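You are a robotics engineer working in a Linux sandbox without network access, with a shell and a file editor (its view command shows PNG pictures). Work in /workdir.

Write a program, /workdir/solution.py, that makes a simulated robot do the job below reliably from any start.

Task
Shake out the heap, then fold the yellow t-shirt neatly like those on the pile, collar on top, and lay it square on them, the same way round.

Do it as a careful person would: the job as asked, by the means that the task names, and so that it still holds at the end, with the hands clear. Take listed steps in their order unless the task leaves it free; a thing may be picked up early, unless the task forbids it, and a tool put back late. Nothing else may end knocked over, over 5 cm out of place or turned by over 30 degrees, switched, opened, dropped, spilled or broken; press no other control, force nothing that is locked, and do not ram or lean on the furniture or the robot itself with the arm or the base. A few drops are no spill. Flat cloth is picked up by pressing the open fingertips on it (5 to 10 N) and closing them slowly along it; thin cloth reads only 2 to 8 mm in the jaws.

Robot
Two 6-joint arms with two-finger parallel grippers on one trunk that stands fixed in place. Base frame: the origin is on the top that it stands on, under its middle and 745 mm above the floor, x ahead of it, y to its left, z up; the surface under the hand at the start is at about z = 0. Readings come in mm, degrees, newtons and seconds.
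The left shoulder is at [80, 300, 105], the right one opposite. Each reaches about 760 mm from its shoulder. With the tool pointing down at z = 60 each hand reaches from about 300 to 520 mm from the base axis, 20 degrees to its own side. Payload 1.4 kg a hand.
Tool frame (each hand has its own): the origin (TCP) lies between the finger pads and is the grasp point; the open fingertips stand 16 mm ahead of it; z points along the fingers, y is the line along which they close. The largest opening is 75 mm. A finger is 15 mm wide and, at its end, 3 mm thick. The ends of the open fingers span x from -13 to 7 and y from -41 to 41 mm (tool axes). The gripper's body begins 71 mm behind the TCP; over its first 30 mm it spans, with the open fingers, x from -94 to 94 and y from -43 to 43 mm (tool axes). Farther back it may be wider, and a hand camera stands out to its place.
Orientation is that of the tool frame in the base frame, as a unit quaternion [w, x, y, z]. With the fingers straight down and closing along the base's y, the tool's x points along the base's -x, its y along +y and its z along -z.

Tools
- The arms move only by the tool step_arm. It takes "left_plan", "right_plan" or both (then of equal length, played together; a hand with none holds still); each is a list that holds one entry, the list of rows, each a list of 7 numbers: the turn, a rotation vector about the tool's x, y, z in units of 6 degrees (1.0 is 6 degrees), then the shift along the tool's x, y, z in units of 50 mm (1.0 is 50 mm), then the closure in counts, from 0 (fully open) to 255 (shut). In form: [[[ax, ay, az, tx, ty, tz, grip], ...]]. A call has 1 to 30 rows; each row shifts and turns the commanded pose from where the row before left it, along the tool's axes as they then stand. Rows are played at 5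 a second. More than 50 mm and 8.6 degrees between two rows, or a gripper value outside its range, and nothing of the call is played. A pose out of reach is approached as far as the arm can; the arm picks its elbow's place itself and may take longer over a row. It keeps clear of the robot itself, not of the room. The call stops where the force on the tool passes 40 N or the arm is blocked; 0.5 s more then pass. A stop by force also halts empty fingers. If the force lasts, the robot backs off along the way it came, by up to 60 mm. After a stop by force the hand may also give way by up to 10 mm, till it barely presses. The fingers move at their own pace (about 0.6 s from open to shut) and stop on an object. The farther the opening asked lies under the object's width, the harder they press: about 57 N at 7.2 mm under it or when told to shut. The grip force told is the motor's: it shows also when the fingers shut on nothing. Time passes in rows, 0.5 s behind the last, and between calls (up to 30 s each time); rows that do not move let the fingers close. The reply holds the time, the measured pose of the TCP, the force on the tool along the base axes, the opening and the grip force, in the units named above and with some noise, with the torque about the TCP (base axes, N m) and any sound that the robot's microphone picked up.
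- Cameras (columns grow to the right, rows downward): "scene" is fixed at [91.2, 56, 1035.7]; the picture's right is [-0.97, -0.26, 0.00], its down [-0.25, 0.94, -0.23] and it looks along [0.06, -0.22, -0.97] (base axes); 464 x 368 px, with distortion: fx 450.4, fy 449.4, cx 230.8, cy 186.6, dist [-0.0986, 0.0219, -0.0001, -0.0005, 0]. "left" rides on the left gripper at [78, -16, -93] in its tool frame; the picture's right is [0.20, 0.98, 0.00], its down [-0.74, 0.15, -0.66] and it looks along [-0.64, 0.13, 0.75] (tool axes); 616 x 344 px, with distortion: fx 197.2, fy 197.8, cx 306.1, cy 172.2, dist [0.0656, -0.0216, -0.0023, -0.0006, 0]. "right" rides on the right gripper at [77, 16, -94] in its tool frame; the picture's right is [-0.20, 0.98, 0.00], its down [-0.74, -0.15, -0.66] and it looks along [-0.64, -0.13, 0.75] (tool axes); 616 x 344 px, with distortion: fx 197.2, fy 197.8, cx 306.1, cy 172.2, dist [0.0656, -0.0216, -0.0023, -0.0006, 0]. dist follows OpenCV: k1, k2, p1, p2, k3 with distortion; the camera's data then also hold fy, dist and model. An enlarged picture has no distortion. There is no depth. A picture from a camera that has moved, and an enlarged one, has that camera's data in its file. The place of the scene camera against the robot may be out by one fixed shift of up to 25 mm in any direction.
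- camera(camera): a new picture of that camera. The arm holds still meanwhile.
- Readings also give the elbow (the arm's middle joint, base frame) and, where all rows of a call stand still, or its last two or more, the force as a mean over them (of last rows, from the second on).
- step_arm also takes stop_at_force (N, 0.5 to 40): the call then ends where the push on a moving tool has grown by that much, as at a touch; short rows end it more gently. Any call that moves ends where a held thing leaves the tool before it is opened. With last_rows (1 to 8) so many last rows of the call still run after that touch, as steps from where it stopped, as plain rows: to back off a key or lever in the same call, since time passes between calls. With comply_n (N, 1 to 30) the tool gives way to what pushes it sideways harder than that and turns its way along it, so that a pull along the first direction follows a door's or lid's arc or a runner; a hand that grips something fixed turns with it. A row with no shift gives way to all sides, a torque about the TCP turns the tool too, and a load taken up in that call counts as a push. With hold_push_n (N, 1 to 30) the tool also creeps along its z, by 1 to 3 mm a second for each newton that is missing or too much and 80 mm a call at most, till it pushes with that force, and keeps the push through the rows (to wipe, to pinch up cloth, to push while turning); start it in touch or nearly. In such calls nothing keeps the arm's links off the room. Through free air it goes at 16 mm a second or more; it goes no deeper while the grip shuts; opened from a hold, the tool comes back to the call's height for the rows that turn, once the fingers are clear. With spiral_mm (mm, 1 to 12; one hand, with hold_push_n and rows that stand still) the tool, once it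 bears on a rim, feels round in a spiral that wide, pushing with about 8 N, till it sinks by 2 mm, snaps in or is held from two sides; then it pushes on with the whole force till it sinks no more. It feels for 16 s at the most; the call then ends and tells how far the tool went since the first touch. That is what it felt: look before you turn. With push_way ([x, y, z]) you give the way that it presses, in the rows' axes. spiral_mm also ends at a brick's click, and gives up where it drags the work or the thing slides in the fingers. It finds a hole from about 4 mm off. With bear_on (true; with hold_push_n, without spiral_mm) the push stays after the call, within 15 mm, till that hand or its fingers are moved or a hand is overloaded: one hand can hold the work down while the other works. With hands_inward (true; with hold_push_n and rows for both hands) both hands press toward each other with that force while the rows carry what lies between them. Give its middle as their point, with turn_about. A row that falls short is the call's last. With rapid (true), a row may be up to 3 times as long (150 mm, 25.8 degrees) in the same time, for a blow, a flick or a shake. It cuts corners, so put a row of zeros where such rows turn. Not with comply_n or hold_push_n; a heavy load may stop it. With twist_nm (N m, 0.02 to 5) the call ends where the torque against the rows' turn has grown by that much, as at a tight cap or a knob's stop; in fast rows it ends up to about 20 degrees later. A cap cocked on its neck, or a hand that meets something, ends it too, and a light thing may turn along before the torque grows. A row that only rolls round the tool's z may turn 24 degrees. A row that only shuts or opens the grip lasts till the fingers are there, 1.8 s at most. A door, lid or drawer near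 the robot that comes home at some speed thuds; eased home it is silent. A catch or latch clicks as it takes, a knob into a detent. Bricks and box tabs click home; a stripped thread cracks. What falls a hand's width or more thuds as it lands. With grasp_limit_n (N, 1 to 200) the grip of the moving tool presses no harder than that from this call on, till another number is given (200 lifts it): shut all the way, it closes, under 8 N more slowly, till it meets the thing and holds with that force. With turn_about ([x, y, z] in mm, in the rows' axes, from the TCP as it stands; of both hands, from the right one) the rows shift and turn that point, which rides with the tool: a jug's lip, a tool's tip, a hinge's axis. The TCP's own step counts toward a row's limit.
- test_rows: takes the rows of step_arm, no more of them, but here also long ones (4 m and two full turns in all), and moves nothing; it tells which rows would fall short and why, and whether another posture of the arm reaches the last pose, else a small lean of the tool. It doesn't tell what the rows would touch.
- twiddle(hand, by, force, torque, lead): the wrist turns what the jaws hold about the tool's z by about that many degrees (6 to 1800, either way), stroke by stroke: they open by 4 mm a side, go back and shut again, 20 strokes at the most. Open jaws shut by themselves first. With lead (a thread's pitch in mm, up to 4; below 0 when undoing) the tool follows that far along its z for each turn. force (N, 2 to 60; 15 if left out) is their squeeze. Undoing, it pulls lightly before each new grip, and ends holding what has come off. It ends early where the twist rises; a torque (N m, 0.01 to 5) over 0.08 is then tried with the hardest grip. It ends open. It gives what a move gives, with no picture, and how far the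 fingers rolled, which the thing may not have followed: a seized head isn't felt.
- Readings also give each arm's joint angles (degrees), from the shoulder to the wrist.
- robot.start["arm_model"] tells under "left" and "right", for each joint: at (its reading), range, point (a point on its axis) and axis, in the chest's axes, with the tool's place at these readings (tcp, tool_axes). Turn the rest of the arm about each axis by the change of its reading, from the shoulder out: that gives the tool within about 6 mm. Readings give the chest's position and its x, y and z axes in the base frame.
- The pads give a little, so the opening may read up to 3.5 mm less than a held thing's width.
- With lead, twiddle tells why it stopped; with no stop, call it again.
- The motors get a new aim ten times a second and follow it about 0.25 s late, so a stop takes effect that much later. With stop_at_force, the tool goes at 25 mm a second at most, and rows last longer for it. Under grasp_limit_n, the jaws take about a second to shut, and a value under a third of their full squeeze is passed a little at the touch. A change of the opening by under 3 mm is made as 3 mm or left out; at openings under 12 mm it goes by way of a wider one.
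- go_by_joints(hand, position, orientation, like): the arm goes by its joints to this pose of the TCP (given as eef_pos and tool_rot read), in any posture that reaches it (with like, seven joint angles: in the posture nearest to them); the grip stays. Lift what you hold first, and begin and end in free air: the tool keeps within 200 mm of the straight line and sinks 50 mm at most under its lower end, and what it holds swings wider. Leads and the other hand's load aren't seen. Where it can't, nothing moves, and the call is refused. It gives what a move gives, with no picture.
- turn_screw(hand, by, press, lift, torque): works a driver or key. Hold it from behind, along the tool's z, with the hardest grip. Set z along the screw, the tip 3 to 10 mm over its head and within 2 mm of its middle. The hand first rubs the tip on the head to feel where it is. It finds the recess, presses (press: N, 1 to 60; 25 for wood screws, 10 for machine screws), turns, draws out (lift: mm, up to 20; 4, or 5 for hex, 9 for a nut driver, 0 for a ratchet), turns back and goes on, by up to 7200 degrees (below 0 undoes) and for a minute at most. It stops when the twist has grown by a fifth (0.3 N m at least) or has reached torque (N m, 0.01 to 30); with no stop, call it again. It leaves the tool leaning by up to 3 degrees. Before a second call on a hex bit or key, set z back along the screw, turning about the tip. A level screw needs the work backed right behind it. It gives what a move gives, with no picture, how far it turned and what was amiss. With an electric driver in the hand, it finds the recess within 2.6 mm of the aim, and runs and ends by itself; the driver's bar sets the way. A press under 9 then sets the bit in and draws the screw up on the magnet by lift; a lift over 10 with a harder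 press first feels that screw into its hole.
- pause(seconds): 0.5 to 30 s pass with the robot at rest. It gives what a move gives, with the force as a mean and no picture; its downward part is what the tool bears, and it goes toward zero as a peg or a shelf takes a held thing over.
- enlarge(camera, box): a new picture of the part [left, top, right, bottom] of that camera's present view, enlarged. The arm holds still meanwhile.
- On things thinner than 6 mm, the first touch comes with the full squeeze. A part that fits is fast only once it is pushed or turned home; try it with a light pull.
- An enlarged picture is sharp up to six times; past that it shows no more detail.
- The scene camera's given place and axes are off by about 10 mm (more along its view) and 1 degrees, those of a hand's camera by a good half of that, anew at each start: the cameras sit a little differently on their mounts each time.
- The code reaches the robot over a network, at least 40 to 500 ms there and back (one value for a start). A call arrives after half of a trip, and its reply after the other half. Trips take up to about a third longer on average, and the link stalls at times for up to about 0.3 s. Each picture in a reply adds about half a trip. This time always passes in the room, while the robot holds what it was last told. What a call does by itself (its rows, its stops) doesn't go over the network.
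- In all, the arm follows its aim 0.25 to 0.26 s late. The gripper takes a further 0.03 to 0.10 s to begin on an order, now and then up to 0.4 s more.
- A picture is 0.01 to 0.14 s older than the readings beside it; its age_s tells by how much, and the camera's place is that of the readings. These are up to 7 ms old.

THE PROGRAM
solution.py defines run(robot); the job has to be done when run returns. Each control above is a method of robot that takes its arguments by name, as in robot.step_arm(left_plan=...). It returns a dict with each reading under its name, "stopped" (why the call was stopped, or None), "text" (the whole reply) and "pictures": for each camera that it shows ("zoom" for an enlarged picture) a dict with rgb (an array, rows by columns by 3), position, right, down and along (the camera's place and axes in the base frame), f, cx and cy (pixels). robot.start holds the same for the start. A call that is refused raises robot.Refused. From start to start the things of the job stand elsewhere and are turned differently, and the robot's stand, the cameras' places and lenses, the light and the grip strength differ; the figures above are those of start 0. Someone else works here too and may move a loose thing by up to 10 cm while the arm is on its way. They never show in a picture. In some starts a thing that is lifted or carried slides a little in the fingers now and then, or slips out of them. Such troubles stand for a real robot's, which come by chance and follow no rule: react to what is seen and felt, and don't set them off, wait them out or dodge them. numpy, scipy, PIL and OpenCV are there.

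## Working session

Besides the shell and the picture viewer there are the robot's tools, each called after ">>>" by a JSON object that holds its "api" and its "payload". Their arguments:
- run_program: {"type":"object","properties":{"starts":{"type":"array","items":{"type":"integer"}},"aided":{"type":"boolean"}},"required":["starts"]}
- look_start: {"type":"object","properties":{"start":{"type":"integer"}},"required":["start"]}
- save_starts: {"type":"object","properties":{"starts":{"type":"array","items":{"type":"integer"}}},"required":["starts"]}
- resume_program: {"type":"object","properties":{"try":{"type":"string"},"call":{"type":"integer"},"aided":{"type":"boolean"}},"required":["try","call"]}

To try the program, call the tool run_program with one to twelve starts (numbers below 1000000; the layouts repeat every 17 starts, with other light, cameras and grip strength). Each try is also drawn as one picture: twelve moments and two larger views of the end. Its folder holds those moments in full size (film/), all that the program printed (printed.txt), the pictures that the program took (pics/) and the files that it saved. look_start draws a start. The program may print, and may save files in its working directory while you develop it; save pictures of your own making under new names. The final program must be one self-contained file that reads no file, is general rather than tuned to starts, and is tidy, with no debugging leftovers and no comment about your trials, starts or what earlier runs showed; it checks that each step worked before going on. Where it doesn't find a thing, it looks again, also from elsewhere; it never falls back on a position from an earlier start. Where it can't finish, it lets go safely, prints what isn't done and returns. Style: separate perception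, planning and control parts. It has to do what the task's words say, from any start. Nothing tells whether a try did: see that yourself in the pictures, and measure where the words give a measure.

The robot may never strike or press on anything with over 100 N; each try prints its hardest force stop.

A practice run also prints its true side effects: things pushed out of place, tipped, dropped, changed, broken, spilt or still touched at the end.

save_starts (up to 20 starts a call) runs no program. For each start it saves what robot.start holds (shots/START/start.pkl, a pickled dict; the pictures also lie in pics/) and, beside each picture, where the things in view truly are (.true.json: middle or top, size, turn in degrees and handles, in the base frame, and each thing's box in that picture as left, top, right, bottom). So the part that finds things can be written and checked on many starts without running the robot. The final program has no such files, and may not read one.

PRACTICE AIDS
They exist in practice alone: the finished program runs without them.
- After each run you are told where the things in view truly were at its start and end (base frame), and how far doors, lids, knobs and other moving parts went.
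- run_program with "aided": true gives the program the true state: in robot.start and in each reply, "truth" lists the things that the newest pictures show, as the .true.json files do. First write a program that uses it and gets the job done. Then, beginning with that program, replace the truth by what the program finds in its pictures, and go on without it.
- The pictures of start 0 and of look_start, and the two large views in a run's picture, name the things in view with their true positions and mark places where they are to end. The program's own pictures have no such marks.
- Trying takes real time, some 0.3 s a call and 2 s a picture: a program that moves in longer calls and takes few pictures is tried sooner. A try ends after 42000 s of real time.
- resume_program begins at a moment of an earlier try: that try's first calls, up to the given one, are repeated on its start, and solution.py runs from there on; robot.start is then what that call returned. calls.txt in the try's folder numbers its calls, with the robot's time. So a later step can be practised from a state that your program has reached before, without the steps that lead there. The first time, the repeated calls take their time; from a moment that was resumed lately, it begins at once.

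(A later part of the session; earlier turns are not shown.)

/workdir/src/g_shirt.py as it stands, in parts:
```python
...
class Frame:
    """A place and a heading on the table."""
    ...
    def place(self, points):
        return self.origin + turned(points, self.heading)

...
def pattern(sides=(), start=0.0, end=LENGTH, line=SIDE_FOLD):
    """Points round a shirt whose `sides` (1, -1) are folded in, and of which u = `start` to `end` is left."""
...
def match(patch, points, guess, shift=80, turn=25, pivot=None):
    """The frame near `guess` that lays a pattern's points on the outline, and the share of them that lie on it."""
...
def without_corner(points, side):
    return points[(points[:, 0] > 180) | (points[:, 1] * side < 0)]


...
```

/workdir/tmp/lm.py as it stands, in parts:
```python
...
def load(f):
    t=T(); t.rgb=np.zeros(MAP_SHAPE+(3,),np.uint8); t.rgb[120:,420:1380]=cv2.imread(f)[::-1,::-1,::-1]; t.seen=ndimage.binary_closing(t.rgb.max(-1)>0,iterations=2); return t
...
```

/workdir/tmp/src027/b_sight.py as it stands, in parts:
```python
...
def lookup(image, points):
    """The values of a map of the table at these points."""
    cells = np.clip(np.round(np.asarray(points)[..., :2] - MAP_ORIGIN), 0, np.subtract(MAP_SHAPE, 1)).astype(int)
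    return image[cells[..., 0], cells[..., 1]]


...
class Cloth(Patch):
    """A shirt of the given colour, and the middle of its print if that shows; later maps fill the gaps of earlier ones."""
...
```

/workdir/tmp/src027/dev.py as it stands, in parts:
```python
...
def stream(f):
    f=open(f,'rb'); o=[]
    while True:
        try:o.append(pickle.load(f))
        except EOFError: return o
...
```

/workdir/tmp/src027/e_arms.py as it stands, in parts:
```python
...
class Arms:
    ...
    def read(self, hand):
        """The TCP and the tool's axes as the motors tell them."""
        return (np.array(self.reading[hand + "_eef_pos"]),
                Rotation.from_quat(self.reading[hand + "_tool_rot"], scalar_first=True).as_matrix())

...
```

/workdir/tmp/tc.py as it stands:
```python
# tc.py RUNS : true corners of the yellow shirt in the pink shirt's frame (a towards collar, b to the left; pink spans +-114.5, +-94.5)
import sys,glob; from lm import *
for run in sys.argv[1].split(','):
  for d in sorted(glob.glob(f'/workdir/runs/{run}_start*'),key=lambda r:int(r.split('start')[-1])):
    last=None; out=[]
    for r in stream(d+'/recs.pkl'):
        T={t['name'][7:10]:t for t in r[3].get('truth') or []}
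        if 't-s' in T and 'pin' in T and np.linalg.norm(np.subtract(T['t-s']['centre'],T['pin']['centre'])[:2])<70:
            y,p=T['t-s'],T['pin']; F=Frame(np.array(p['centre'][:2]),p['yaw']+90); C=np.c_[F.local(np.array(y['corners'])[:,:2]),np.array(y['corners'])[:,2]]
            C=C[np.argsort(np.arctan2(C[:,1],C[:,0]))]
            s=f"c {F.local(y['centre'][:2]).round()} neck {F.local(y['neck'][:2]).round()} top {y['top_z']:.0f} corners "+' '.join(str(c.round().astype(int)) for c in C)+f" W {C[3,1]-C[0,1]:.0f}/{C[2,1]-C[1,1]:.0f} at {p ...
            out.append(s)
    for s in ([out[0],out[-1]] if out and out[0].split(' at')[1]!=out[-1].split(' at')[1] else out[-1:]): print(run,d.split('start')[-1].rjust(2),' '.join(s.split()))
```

```bash
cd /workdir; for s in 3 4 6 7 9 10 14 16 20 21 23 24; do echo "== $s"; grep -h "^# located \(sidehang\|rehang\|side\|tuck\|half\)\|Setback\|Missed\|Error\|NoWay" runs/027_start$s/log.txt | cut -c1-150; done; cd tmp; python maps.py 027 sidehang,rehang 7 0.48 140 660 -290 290
```

```text
== 3
# located sidehang [317.9 213. ] -89.2 0.86 107477.0
# located rehang [331.4 209.4] -85.0 0.78 112087.0
# Setback the hands cannot get to the cloth
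    raise NoWay("the hands cannot get to the cloth")
a_head.NoWay: the hands cannot get to the cloth
    raise NoWay("the hands cannot get to the cloth")
a_head.NoWay: the hands cannot get to the cloth
== 4
# located sidehang [322.7 213.1] -91.5 0.91 105669.0
# located rehang [342.4 208.4] -89.4 0.93 110787.0
# Setback the hands cannot get to the cloth
    raise NoWay("the hands cannot get to the cloth")
a_head.NoWay: the hands cannot get to the cloth
    raise NoWay("the hands cannot get to the cloth")
a_head.NoWay: the hands cannot get to the cloth
== 6
# located sidehang [319.  214.1] -90.8 0.78 101600.0
# located rehang [348.4 205.9] -90.2 0.89 107065.0
# located rehang [347.3 208.2] -90.2 0.87 111145.0
# Setback the hands cannot get to the cloth
    raise NoWay("the hands cannot get to the cloth")
a_head.NoWay: the hands cannot get to the cloth
    raise NoWay("the hands cannot get to the cloth")
a_head.NoWay: the hands cannot get to the cloth
== 7
# located sidehang [332.4 214.9] -91.2 0.89 105632.0
# located side [313.9 203.9] -89.4 0.86 75582.0
# located tuck [317.4 206.3] -89.9 0.87 75931.0
# located half [320.8 208.2] -89.5 0.79 41805.0
== 9
# located sidehang [324.6 209.5] -92.7 0.89 104805.0
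# located rehang [338.3 208.1] -87.5 0.86 105287.0
# Missed the fingers did not catch the cloth
# located side [348.7 217.5] -91.9 0.53 74660.0
# located side [344.7 207.1] -89.6 0.67 74580.0
# located tuck [343.4 206.2] -89.4 0.65 74951.0
# located half [377.8 212. ] -94.5 0.69 43344.0
== 10
# Missed the fingers did not catch the cloth
# located sidehang [314.2 180.7] -94.4 0.86 111665.0
# located rehang [341.8 211. ] -88.6 0.73 116203.0
# Setback the hands cannot get to the cloth
    raise NoWay("the hands cannot get to the cloth")
a_head.NoWay: the hands cannot get to the cloth
    raise NoWay("the hands cannot get to the cloth")
a_head.NoWay: the hands cannot get to the cloth
== 14
# located sidehang [322.  213.8] -89.1 0.89 106264.0
# located rehang [336.  204.5] -88.5 0.84 109140.0
# Missed the fingers did not catch the cloth
# located side [351.3 199.4] -94.2 0.53 74480.0
# located side [359.6 187.2] -97.7 0.88 72827.0
# located tuck [356.1 144.5] -104.4 0.92 72824.0
# located half [334.1 157.8] -100.0 0.85 39892.0
== 16
# located sidehang [311.1 222.7] -89.3 0.91 102910.0
# located rehang [338.9 205.6] -88.2 0.89 110328.0
# Missed the fingers did not catch the cloth
# located side [357.9 198.6] -94.8 0.59 75720.0
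# located side [357.6 201.2] -92.7 0.88 75480.0
# located half [330.9 208.7] -86.9 0.75 41710.0
== 20
# located sidehang [321.9 207.3] -90.4 0.87 105454.0
# located rehang [332.7 195.5] -88.8 0.86 107192.0
# located side [335.7 197.6] -90.1 0.97 74423.0
# located half [333.3 200.1] -89.6 0.82 39003.0
== 21
# located sidehang [311.2 218. ] -86.8 0.84 106175.0
# located rehang [342.3 207.8] -90.7 0.72 115850.0
# Setback the hands cannot get to the cloth
    raise NoWay("the hands cannot get to the cloth")
a_head.NoWay: the hands cannot get to the cloth
    raise NoWay("the hands cannot get to the cloth")
a_head.NoWay: the hands cannot get to the cloth
== 23
# located sidehang [321.7 218.6] -91.0 0.85 106470.0
# located rehang [337.1 211.6] -85.4 0.8 110148.0
# located rehang [333.6 212.2] -86.2 0.73 113401.0
# Setback the hands cannot get to the cloth
    raise NoWay("the hands cannot get to the cloth")
a_head.NoWay: the hands cannot get to the cloth
    raise NoWay("the hands cannot get to the cloth")
a_head.NoWay: the hands cannot get to the cloth
== 24
# located sidehang [314.8 217.9] -89.8 0.9 105245.0
# located rehang [338.2 199.7] -88.6 0.94 111491.0
# Setback the hands cannot get to the cloth
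    raise NoWay("the hands cannot get to the cloth")
a_head.NoWay: the hands cannot get to the cloth
    raise NoWay("the hands cannot get to the cloth")
a_head.NoWay: the hands cannot get to the cloth
```

View /workdir/tmp/a.png

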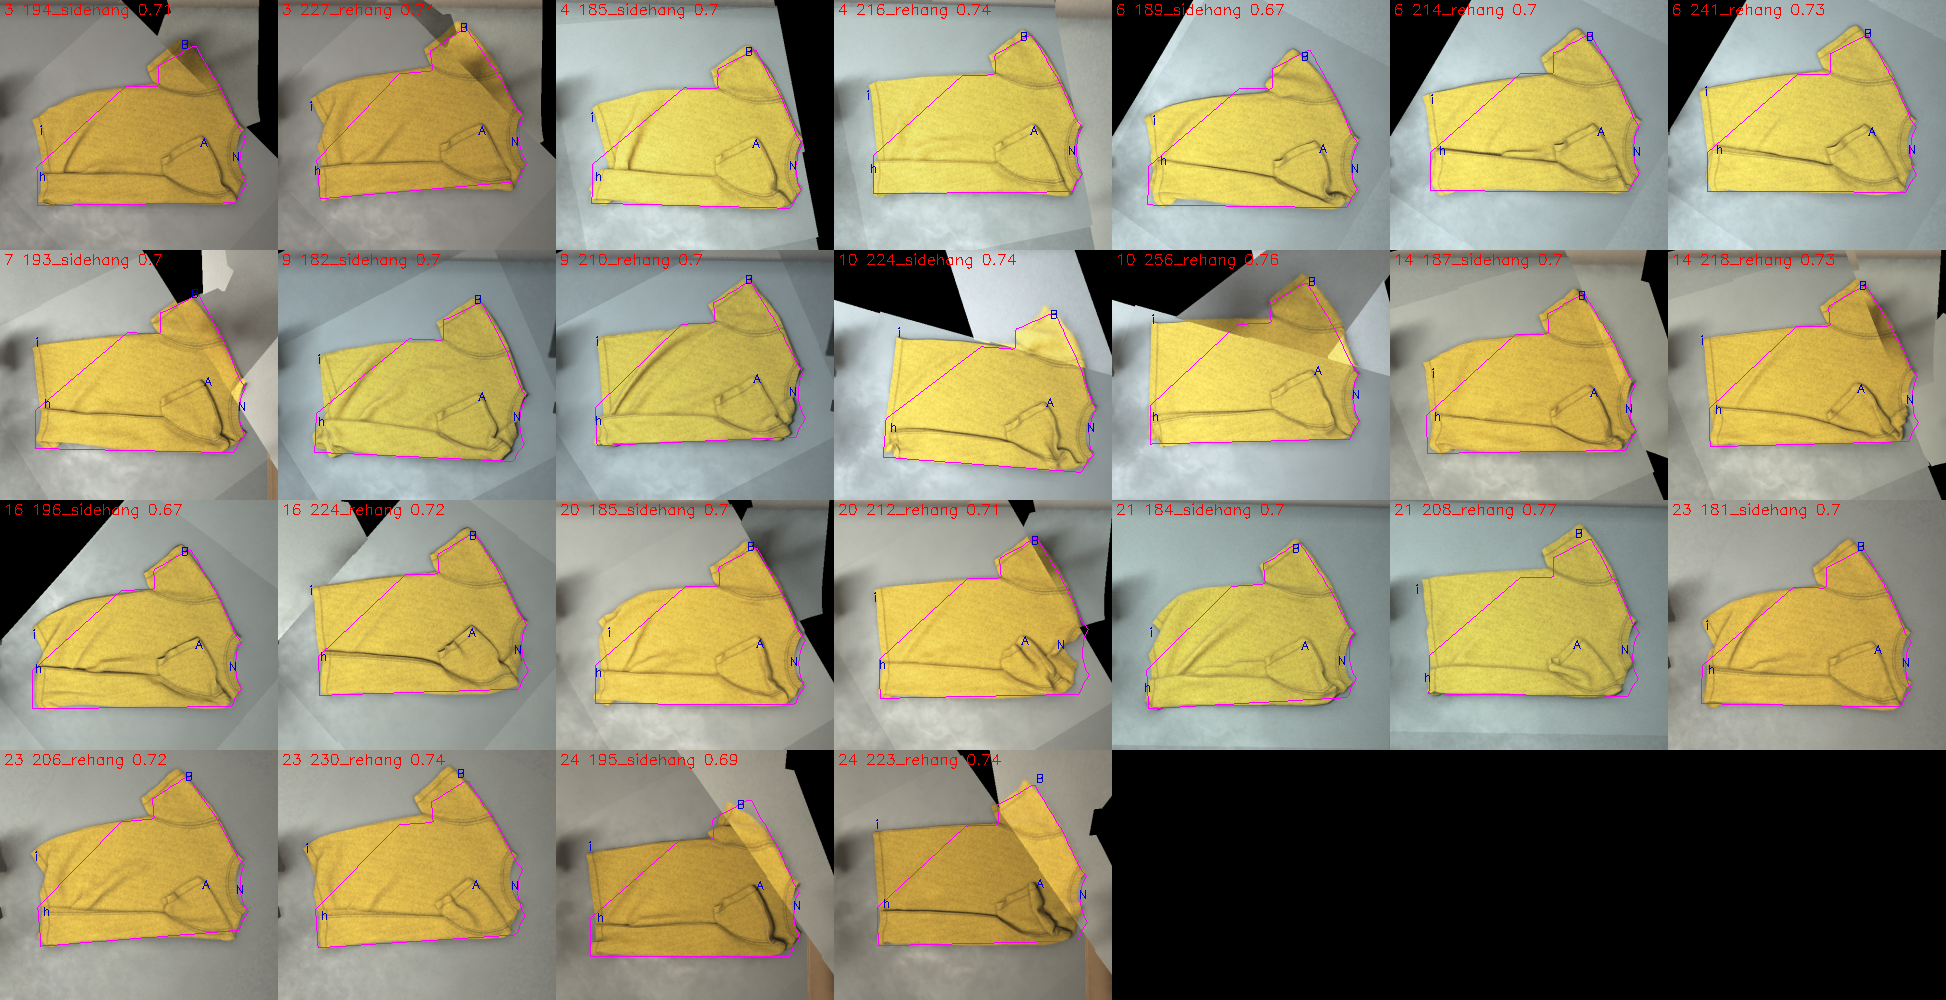

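```bash
cd /workdir; cd tmp; cat > j4.py <<'E'
from lm import *
import re
rows=[]
for run in ('022','025','026','027'):
  for d in sorted(glob.glob(f'/workdir/runs/{run}_start*')):
    L=open(d+'/log.txt').read().split('\n'); M=[m for m in stream(d+'/maps.pkl') if 'sidehang' in m[0] or 'rehang' in m[0]]
    I=[i for i,l in enumerate(L) if l.startswith(('# located sidehang','# located rehang'))]
    for i,m in zip(I,M):
        j=max(k for k in range(i) if L[k].startswith('# take')); a=[np.array(eval(x)) for x in re.findall(r'array\((\[.*?\])\)',L[j])]
        hem=[l for l in L[:j] if l.startswith('# located')][-1]; hd=float(hem.split(']')[1].split()[0])
        P=[l for l in L[j:i] if l.startswith('# pinched left')]; op=[l for l in L[j:i] if l.startswith('# opened')]
        c=Cloth([load(d+'/'+m[0])]); F,fit=match(c,without_corner(pattern([-1]),1),Frame([325,220],-90))
        rows.append((m[0][8:-4],lookup(c.inside,F.place([(22,137)]))[0],d[-11:],a[0].round(),hd,[p.split('lag')[1] for p in P],op[-1][9:],a[2][3]))
for r in sorted(rows,key=lambda r:r[:2]): print(r[0][:4],round(r[1]),*r[2:])
E
python j4.py
```

```text
reha -16 /027_start6 [262. 196.  16. -91.  10.  -4.] -90.8 [' -7.8 gap 4.6 [ 7.8 -3.4 -0. ]'] 48 [3.5, 3.2] -89.1
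reha -9 027_start23 [256. 203.  16. -91.  10.  -4.] -91.0 [' -5.9 gap 4.3 [ 5.8 -5.3 -0.1]'] 48 [4.0, 2.8] -89.7
reha -4 /027_start6 [281. 187.  16. -90.  10.  -4.] -90.2 [' -6.7 gap 6.4 [ 6.7 -4.   0.3]'] 48 [3.2, 3.5] -90.4
reha -1 /027_start3 [260. 195.  16. -89.  11.  -4.] -89.2 [' -5.0 gap 3.9 [ 5.   1.6 -0.2]'] 48 [3.5, 3.1] -89.2
reha 4 /027_start9 [272. 195.  16. -93.  10.  -4.] -92.7 [' -2.9 gap 4.5 [ 2.9  0.  -0.1]'] 48 [4.2, 3.0] -88.7
reha 6 027_start16 [252. 204.  16. -89.  10.  -4.] -89.3 [' -5.6 gap 3.0 [5.6 4.3 0.1]'] 48 [2.7, 5.1] -89.3
reha 6 027_start14 [264. 192.  16. -89.  11.  -4.] -89.1 [' -0.9 gap 3.9 [ 0.9  1.7 -2.1]'] 48 [3.5, 3.9] -89.3
reha 7 027_start23 [276. 190.  16. -85.  11.  -3.] -85.4 [' -6.7 gap 6.8 [ 7.1 -4.5 -0.2]'] 48 [3.7, 2.8] -87.4
reha 9 027_start20 [260. 190.  16. -90.  10.  -4.] -90.4 [' -2.2 gap 4.4 [ 2.2  0.8 -1.7]'] 48 [4.0, 3.6] -89.9
reha 11 /027_start4 [262. 198.  16. -92.  10.  -4.] -91.5 [' -5.1 gap 6.0 [ 5.1 -0.8 -0.8]'] 48 [3.9, 2.9] -89.9
reha 17 027_start10 [260. 162.  16. -94.  11.   3.] -94.4 [' 0.7 gap 7.4 [-0.2  6.4 -1.2]'] 48 [3.3, 3.3] -89.5
reha 18 027_start24 [257. 201.  16. -90.  10.  -4.] -89.8 [' -2.2 gap 3.9 [2.2 2.  1.9]'] 48 [3.4, 3.1] -90.0
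reha 22 027_start21 [251. 198.  16. -87.  11.  -3.] -86.8 [' -5.1 gap 4.4 [ 5.2 -0.6  1. ]'] 48 [4.1, 3.7] -89.7
side -60 /026_start4 [142.  67.  16. -52.   3.   8.] 11.2 [' -0.8 gap 2.9 [ 2.2 -1.6  2.5]'] 48 [2.7, 2.1] -73.8
side -54 /026_start9 [182.  88.  16. -80.   8.  -3.] 1.0 [' -4.9 gap 2.7 [ 5.8 -4.2  0.6]'] 48 [2.4, 2.4] -73.3
side -38 /026_start7 [155.  74.  17. -74.  11.  -9.] 7.4 [' -4.5 gap 2.5 [ 5.9 -4.2 -0.5]'] 48 [2.3, 2.8] -73.7
side -36 022_start16 [174. 100.  17. -61.  12.  -7.] 11.3 [' -1.9 gap 3.0 [1.  4.4 2.5]'] 48 [] -77.5
side -34 /022_start7 [162.  80.  17. -75.  10. -10.] 6.0 [' -8.0 gap 2.8 [  9.3 -10.1   1.6]'] 48 [] -74.7
side -32 027_start20 [159.  81.  17. -71.  11.  -9.] 9.6 [' 0.5 gap 2.4 [ 0.1 -1.7  0.1]'] 48 [2.4, 2.2] -106.9
side -31 027_start16 [136.  80.  17. -44.  -3.  14.] 9.7 [' -3.4 gap 3.0 [-3.   7.7  4.7]'] 48 [2.7, 2.4] -106.4
side -30 /026_start6 [175.  87.  17. -67.  12.  -8.] 4.8 [' -2.5 gap 3.2 [ 4.  -2.9  1.3]'] 48 [2.9, 2.3] -73.2
side -27 027_start21 [176.  85.  16. -78.   8.  -2.] 3.5 [' -6.5 gap 4.1 [ 6.7 -0.1  0.9]'] 48 [3.7, 2.0] -106.5
side -27 026_start14 [157.  76.  17. -77.  10. -10.] 4.2 [' 0.5 gap 2.7 [-0.1 -1.8  0.2]'] 48 [2.3, 2.0] -73.7
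side -27 027_start23 [152.  78.  17. -70.  11.  -9.] 2.4 [' -3.7 gap 4.0 [  8.6 -12.6   2.3]'] 48 [4.0, 2.2] -106.3
side -27 /025_start4 [144.  81.  17. -72.  11.  -9.] 8.8 [' -3.7 gap 2.9 [ 5.2 -8.9  2.8]'] 48 [2.7, 2.2] -74.0
side -23 /027_start6 [150.  85.  16. -75.   8.  -2.] 6.0 [' -5.6 gap 2.6 [ 7.7 -7.3  2.2]'] 48 [2.6, 2.6] -106.5
side -21 /027_start3 [161.  89.  16. -80.   8.  -3.] 1.4 [' -0.1 gap 1.6 [-0.6  3.7  0.4]', ' -1.0 gap 3.5 [9.4 3.9 0.4]'] 48 [3.5, 2.0] -106.8
side -21 /025_start6 [172.  88.  16. -80.   8.  -3.] 1.2 [' 2.0 gap 3.2 [-2.3  5.  -0.6]'] 48 [2.6, 2.6] -73.6
side -18 027_start14 [157.  79.  16. -76.   8.  -2.] 4.8 [' 0.0 gap 2.7 [-0.4  1.8 -1.1]'] 48 [2.7, 3.1] -106.7
side -17 /022_start4 [163.  98.  16. -83.   8.  -3.] 7.1 [' -2.4 gap 1.8 [ 2.5 -1.1  1. ]'] 48 [] -73.8
side -16 /022_start9 [174.  94.  16. -78.   8.  -2.] 3.3 [' -5.8 gap 2.4 [ 6.1 -3.6  1.3]'] 48 [] -73.6
side -14 /027_start9 [165.  83.  16. -78.   8.  -2.] 2.8 [' -3.5 gap 2.1 [ 3.8 -1.   0.7]'] 48 [2.1, 3.3] -105.9
side -12 /027_start4 [142.  86.  17. -74.  10. -10.] 6.7 [' -3.9 gap 3.6 [ 5.4 -4.9  2.6]'] 48 [3.2, 2.7] -106.6
side -5 /025_start9 [160.  81.  16. -75.   8.  -2.] 6.3 [' 4.3 gap 1.8 [-4.7  1.2 -0.6]'] 48 [1.5, 2.1] -73.0
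side -5 /027_start7 [170.  86.  16. -78.   8.  -2.] 3.3 [' -0.8 gap 2.5 [ 0.9 -0.1  0.8]'] 48 [2.3, 1.8] -106.2
side -4 025_start14 [169.  87.  17. -66.  12.  -8.] 6.1 [' -1.4 gap 2.7 [ 1.6 -1.1  0.9]'] 48 [2.3, 2.3] -73.5
side -2 027_start24 [143.  84.  17. -71.  11.  -9.] 9.6 [' -1.7 gap 2.7 [1.6 0.6 2. ]'] 48 [2.6, 3.2] -106.8
side 3 /025_start7 [166.  79.  16. -75.   8.  -2.] 6.1 [' 1.3 gap 3.0 [-2.1  6.7 -0.6]'] 48 [1.6, 2.5] -74.2
side 4 /022_start6 [136.  95.  17. -64.  12.  -8.] 8.2 [' 1.0 gap 3.5 [-0.9 -2.5  2.1]'] 48 [] -74.0
side 8 /022_start3 [161.  90.  16. -76.   8.  -2.] 5.4 [' 0.7 gap 2.0 [-1.2  6.1  0.7]'] 48 [] -73.9
side 9 /026_start3 [164.  87.  16. -75.   8.  -2.] 5.6 [' 2.3 gap 2.0 [-2.7  1.2  0.9]'] 48 [2.0, 2.0] -73.5
side 10 022_start10 [156.  91.  16. -76.   8.  -2.] 4.7 [' -0.3 gap 1.9 [-0.1  4.5  0.7]'] 48 [] -73.1
side 12 /025_start3 [162.  89.  17. -65.  12.  -8.] 7.2 [' 1.1 gap 2.3 [-1.2  0.8  1.7]'] 48 [2.3, 2.7] -73.1
side 12 026_start10 [159.  88.  17. -64.  12.  -8.] 8.0 [' 1.9 gap 2.6 [-2.3  0.4  2.5]'] 48 [2.2, 2.2] -73.5
side 15 027_start10 [128.  68.  17.  57.  -4. -21.] 3.4 [' 1.3 gap 2.2 [-5.6 -6.4  1.9]'] 48 [2.2, 2.2] -37.7
```

```bash
cd /workdir/tmp; python maps.py 027_start3,027_start23,027_start4 sidehang,rehang 4 1.35 210 530 -60 270
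```

```text
(no output)
```

View /workdir/tmp/a.png

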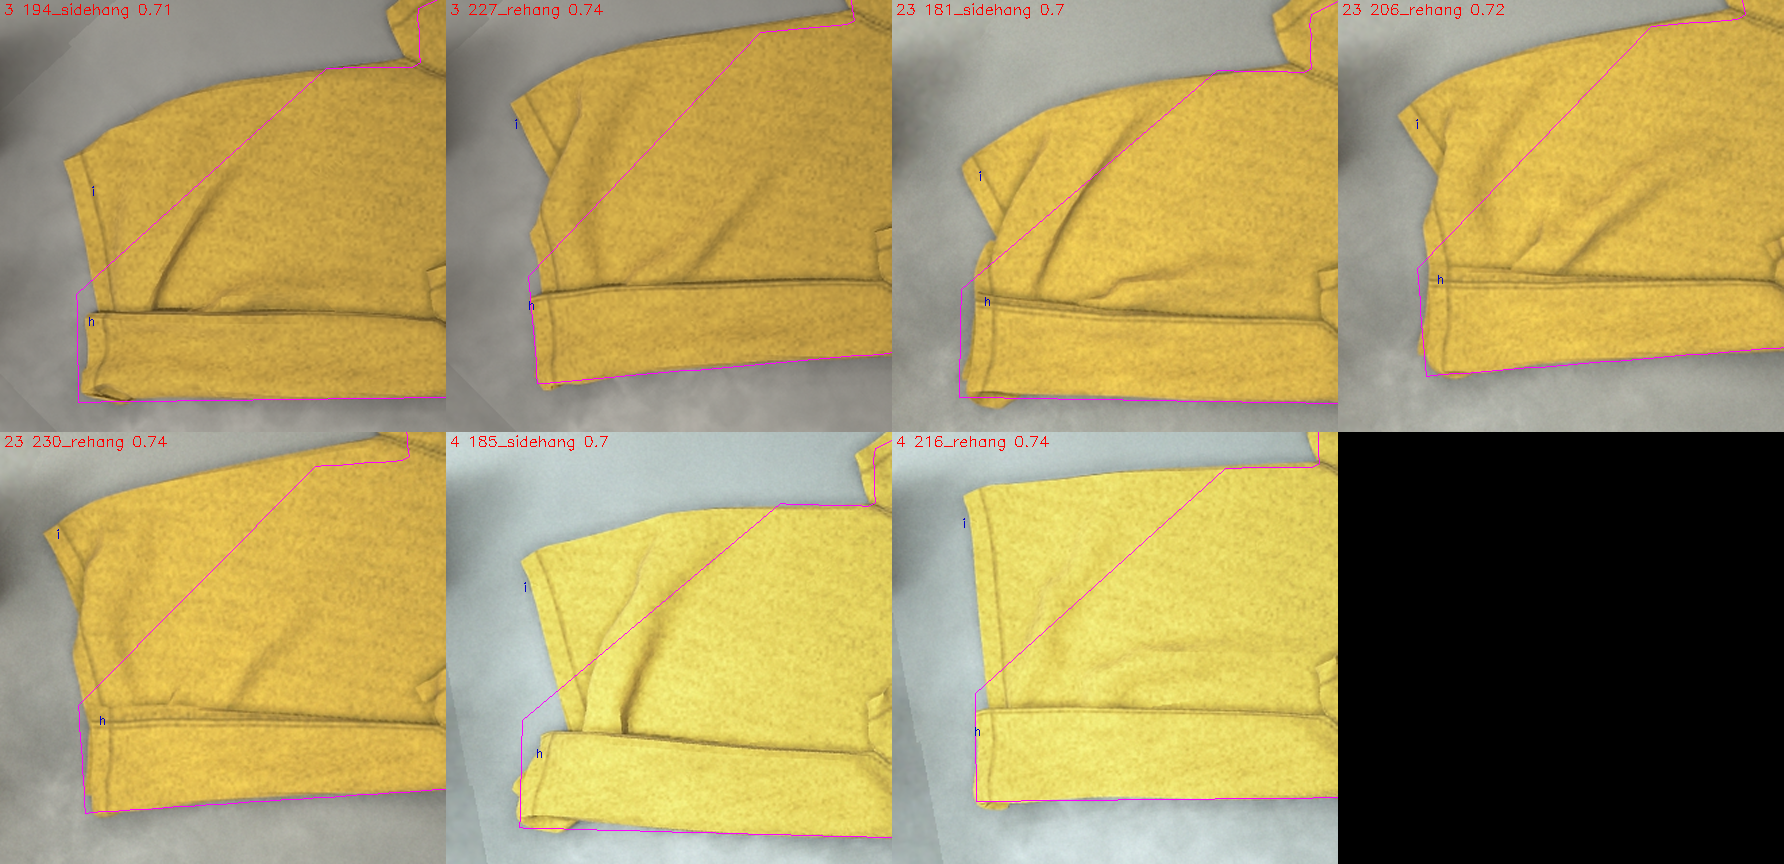

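```bash
cd /workdir; cd tmp; python fin.py 027 7,9,14,16,20 1.0; python i1.py 027 sidehang,rehang,side,half 2>&1 | cut -c1-200 | grep -v " 3 \| 4 \| 6 \| 10 \| 21 \| 23 \| 24 "; python tc.py 027; grep -h "^# back" ../runs/027_start*/log.txt | cut -c1-40
```

```text
Traceback (most recent call last):
  File "/workdir/tmp/i1.py", line 11, in <module>
    best=min(S,key=lambda S:abs(frame_of(m[2][1],S).place(S)-m[2][1]).max()); F=frame_of(m[2][1],best)
ValueError: min() iterable argument is empty
027  7 c [-6. 13.] neck [116. 5.] top 96 corners [-98 -70 83] [111 -82 63] [ 98 105 59] [-98 93 87] W 163/187 at [418.0, 134.0]
027  7 c [-8. 17.] neck [115. 15.] top 85 corners [-102 -69 74] [ 88 -94 60] [ 95 112 56] [-119 89 63] W 158/206 at [179.0, 674.0]
027  9 c [-7. 17.] neck [115. -1.] top 94 corners [-91 -73 89] [110 -82 60] [100 112 54] [-105 102 72] W 176/194 at [421.0, 142.0]
027  9 c [-9. 19.] neck [110. 4.] top 84 corners [-106 -79 74] [108 -77 68] [100 112 53] [-113 105 53] W 184/189 at [53.0, 582.0]
027 14 c [-4. 2.] neck [116. -24.] top 95 corners [-96 -82 80] [109 -99 70] [ 95 101 46] [-89 85 62] W 168/201 at [410.0, 97.0]
027 14 c [-5. 3.] neck [115. -17.] top 88 corners [-96 -92 66] [112 -90 66] [ 91 104 43] [-90 88 55] W 180/194 at [64.0, 582.0]
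027 16 c [-7. 18.] neck [115. 32.] top 96 corners [-90 -60 91] [ 85 -99 59] [121 86 38] [-102 88 75] W 149/185 at [409.0, 130.0]
027 16 c [-7. 17.] neck [114. 31.] top 81 corners [-91 -81 72] [ 85 -101 58] [ 85 119 22] [-117 86 67] W 167/220 at [156.0, 587.0]
027 20 c [-9. 10.] neck [106. 6.] top 103 corners [-100 -69 85] [105 -88 64] [ 81 105 46] [-95 92 69] W 161/193 at [404.0, 126.0]
027 20 c [-9. 10.] neck [106. 6.] top 82 corners [-100 -80 72] [105 -88 64] [ 82 105 44] [-116 87 64] W 167/193 at [87.0, 549.0]
# back [3.4 5.7] [('t-s', 59.0, 585.0, 8
# back [8.1 6.2] [('t-s', 151.0, 605.0, 
# back [-10.1   9.9] [('t-s', 79.0, 560.
# back [ 6.  14.2] [('t-s', 168.0, 689.0
# back [-4.5 -0.1] [('t-s', 48.0, 602.0,
```

View /workdir/tmp/a.png

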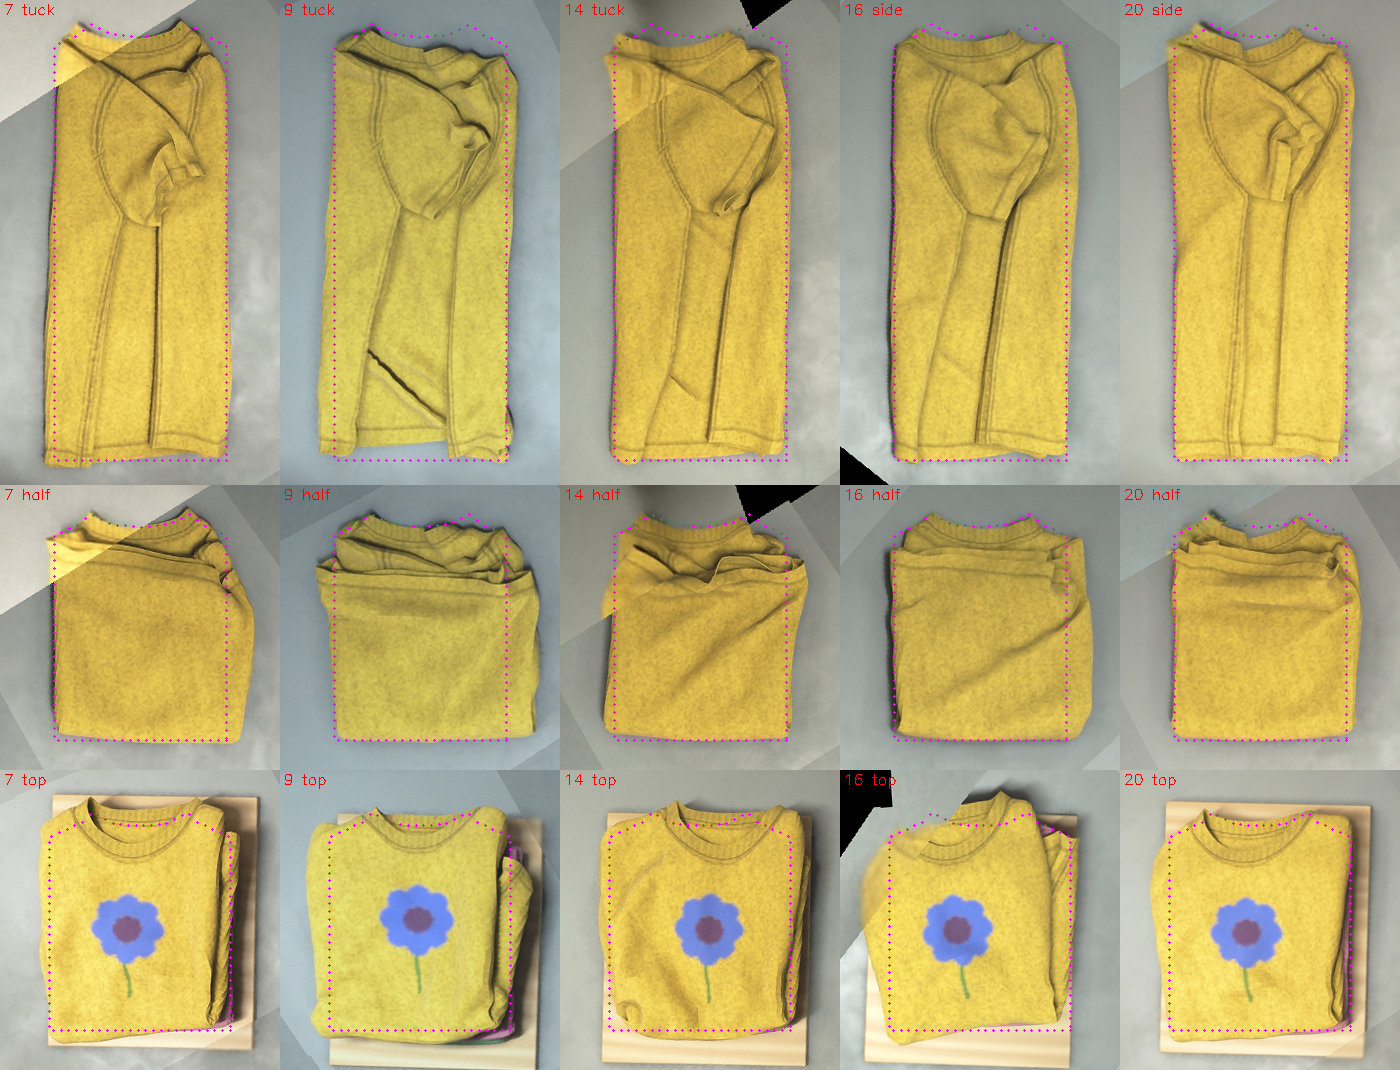

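```bash
cd /workdir; for s in 7 20 16; do echo == $s; awk '/^# located (sidehang|rehang)/{buf=""} {buf=buf"\n"$0} /^# located half/{print buf; exit}' runs/027_start$s/log.txt | grep "^#" | grep -v "^# mid" | sed 's/array//g; s/  */ /g' | cut -c1-260; done; cd tmp; python maps.py 027_start7,027_start20,027_start16 sidehang,rehang,p3,side,tuck 7 0.5 160 660 -280 280
```

```text
== 7
# located sidehang [332.4 214.9] -91.2 0.89 105632.0
# take {'left': ([443.4, 193.8, 16.2, -91.2, -7.9, 4.2]), 'right': ([529.5, -97. , 16. , 52.8, 15.4, 33.5])} {'right': ([282.3, -95.9, 24.5, 124.8, 50.8, 11. ]), 'left': ([370.9, 195.5, 24. , -91.2, 48.1, 3. ])}
# pinched right Scoop 38 lag 6.8 gap 3.5 [12.2 4.8 -2.4]
# pinched left Scoop 34 lag 5.3 gap 2.1 [ 5.3 0.7 -4.3]
# opened 48 [3.2, 2.1]
# located side [313.9 203.9] -89.4 0.86 75582.0
# take {'left': ([393.2, 186.2, 16.2, -89.4, -8. , 3.9])} {'left': ([401. , 193.4, 29.1, -80.4, -14.4, -22.7])}
# pinched left Scoop 33 lag 6.0 gap 3.5 [ 6. -0.3 -1. ]
# opened 48 [3.2]
# located tuck [317.4 206.3] -89.9 0.87 75931.0
# take {'left': ([389.7, 170.9, 16.4, -53.9, 8. , -28.8]), 'right': ([247.6, 160.6, 16.6, 54.1, 20.2, 10. ])} {'left': ([ 378.3, -142.8, 33. , 54.1, 7.5, -20.3]), 'right': ([ 228.5, -160.6, 30.4, -61.9, 13. , 47.8])}
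# pinched left SlantScoop 47 lag 2.9 gap 5.1 [ 4.3 -1. 1.2]
# pinched right SlantScoop 47 lag 2.1 gap 2.8 [0.1 3.8 2.1]
# pinched right SlantScoop 47 lag -2.6 gap 3.0 [11.2 -2.9 2.6]
# opened 48 [3.0, 2.3]
# located half [320.8 208.2] -89.5 0.79 41805.0
== 20
# located rehang [332.7 195.5] -88.8 0.86 107192.0
# take {'left': ([454.7, 186.4, 16.6, -88.8, -7.8, -12.2]), 'right': ([ 550.3, -122.3, 15.2, 55.2, 18.6, 40.7])} {'right': ([ 296.8, -138.1, 26.9, 127.2, 10.2, 42.9]), 'left': ([361.6, 184.1, 24.4, -88.8, 48.2, -11. ])}
# pinched right Scoop 38 lag 11.1 gap 3.2 [15.9 3.6 -4.6]
# pinched left Scoop 36 lag 6.9 gap 2.2 [ 6.9 -1.1 -3.3]
# opened 48 [3.2, 2.2]
# located side [335.7 197.6] -90.1 0.97 74423.0
# take {'left': ([399.9, 160.4, 16.6, -54.1, 3.2, -22.4]), 'right': ([268.3, 149.9, 16.4, 53.9, 25. , 16.4])} {'left': ([ 393.1, -150.3, 33.1, 62.9, 6.9, -26. ]), 'right': ([ 246.7, -166.9, 30.9, -63.1, 17.7, 40.4])}
# pinched left SlantScoop 47 lag 5.3 gap 3.4 [ 6.4 0.2 -1.2]
# pinched right SlantScoop 47 lag -3.3 gap 2.2 [ 1.8 -3.2 1.2]
# pinched right SlantScoop 47 lag -5.5 gap 2.8 [ 9.6 -10. 0.9]
# opened 48 [3.2, 2.4]
# located half [333.3 200.1] -89.6 0.82 39003.0
== 16
# located rehang [338.9 205.6] -88.2 0.89 110328.0
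# one by one
# take {'left': ([565.1, -86.4, 15.2, -52.2, 20.7, -39.7])} {'left': ([ 294.4, -106.2, 24.5, -111.2, 37.5, -36. ])}
# pinched left Scoop 38 lag 7.6 gap 2.1 [12.8 -4.1 -0.1]
# opened 48 [2.1]
# take {'left': ([458.1, 199.1, 16.6, -88.2, -7.6, -12.2])} {'left': ([370.8, 195.9, 24.4, -88.2, 48.4, -10.5])}
# pinched left Scoop 36 lag 24.9 gap 0.0 [24.8 3.1 -6.3]
# pinched left Scoop 36 lag 16.6 gap 0.0 [11.6 2.4 -5.7]
# opened 48 [0.0]
# Missed the fingers did not catch the cloth
# located side [357.9 198.6] -94.8 0.59 75720.0
# take {'left': ([440.7, 173.3, 16.2, -94.8, -8.3, -3.3])} {'left': ([421.8, 174.7, 24. , -94.8, 47.5, -8. ])}
# pinched left Scoop 33 lag 3.8 gap 3.9 [ 4.2 5.2 -4. ]
# opened 48 [3.6]
# located side [357.6 201.2] -92.7 0.88 75480.0
# take {'left': ([419.2, 161.4, 16.6, -56.7, 2.2, -22.5]), 'right': ([283.3, 157.2, 16.4, 51.3, 25.7, 15.3])} {'left': ([ 397.3, -149.7, 33.1, 60.3, 5.7, -26.3]), 'right': ([ 254.8, -160.4, 30.9, -62.7, 17.4, 40.5])}
# pinched left SlantScoop 47 lag 8.1 gap 4.5 [ 4.6 7.8 -2.2]
# pinched right SlantScoop 47 lag 1.3 gap 2.1 [2.1 4.7 3. ]
# pinched right SlantScoop 47 lag -1.5 gap 2.7 [ 9.7 -3.3 3.3]
# opened 48 [4.5, 2.7]
# located half [330.9 208.7] -86.9 0.75 41710.0
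```

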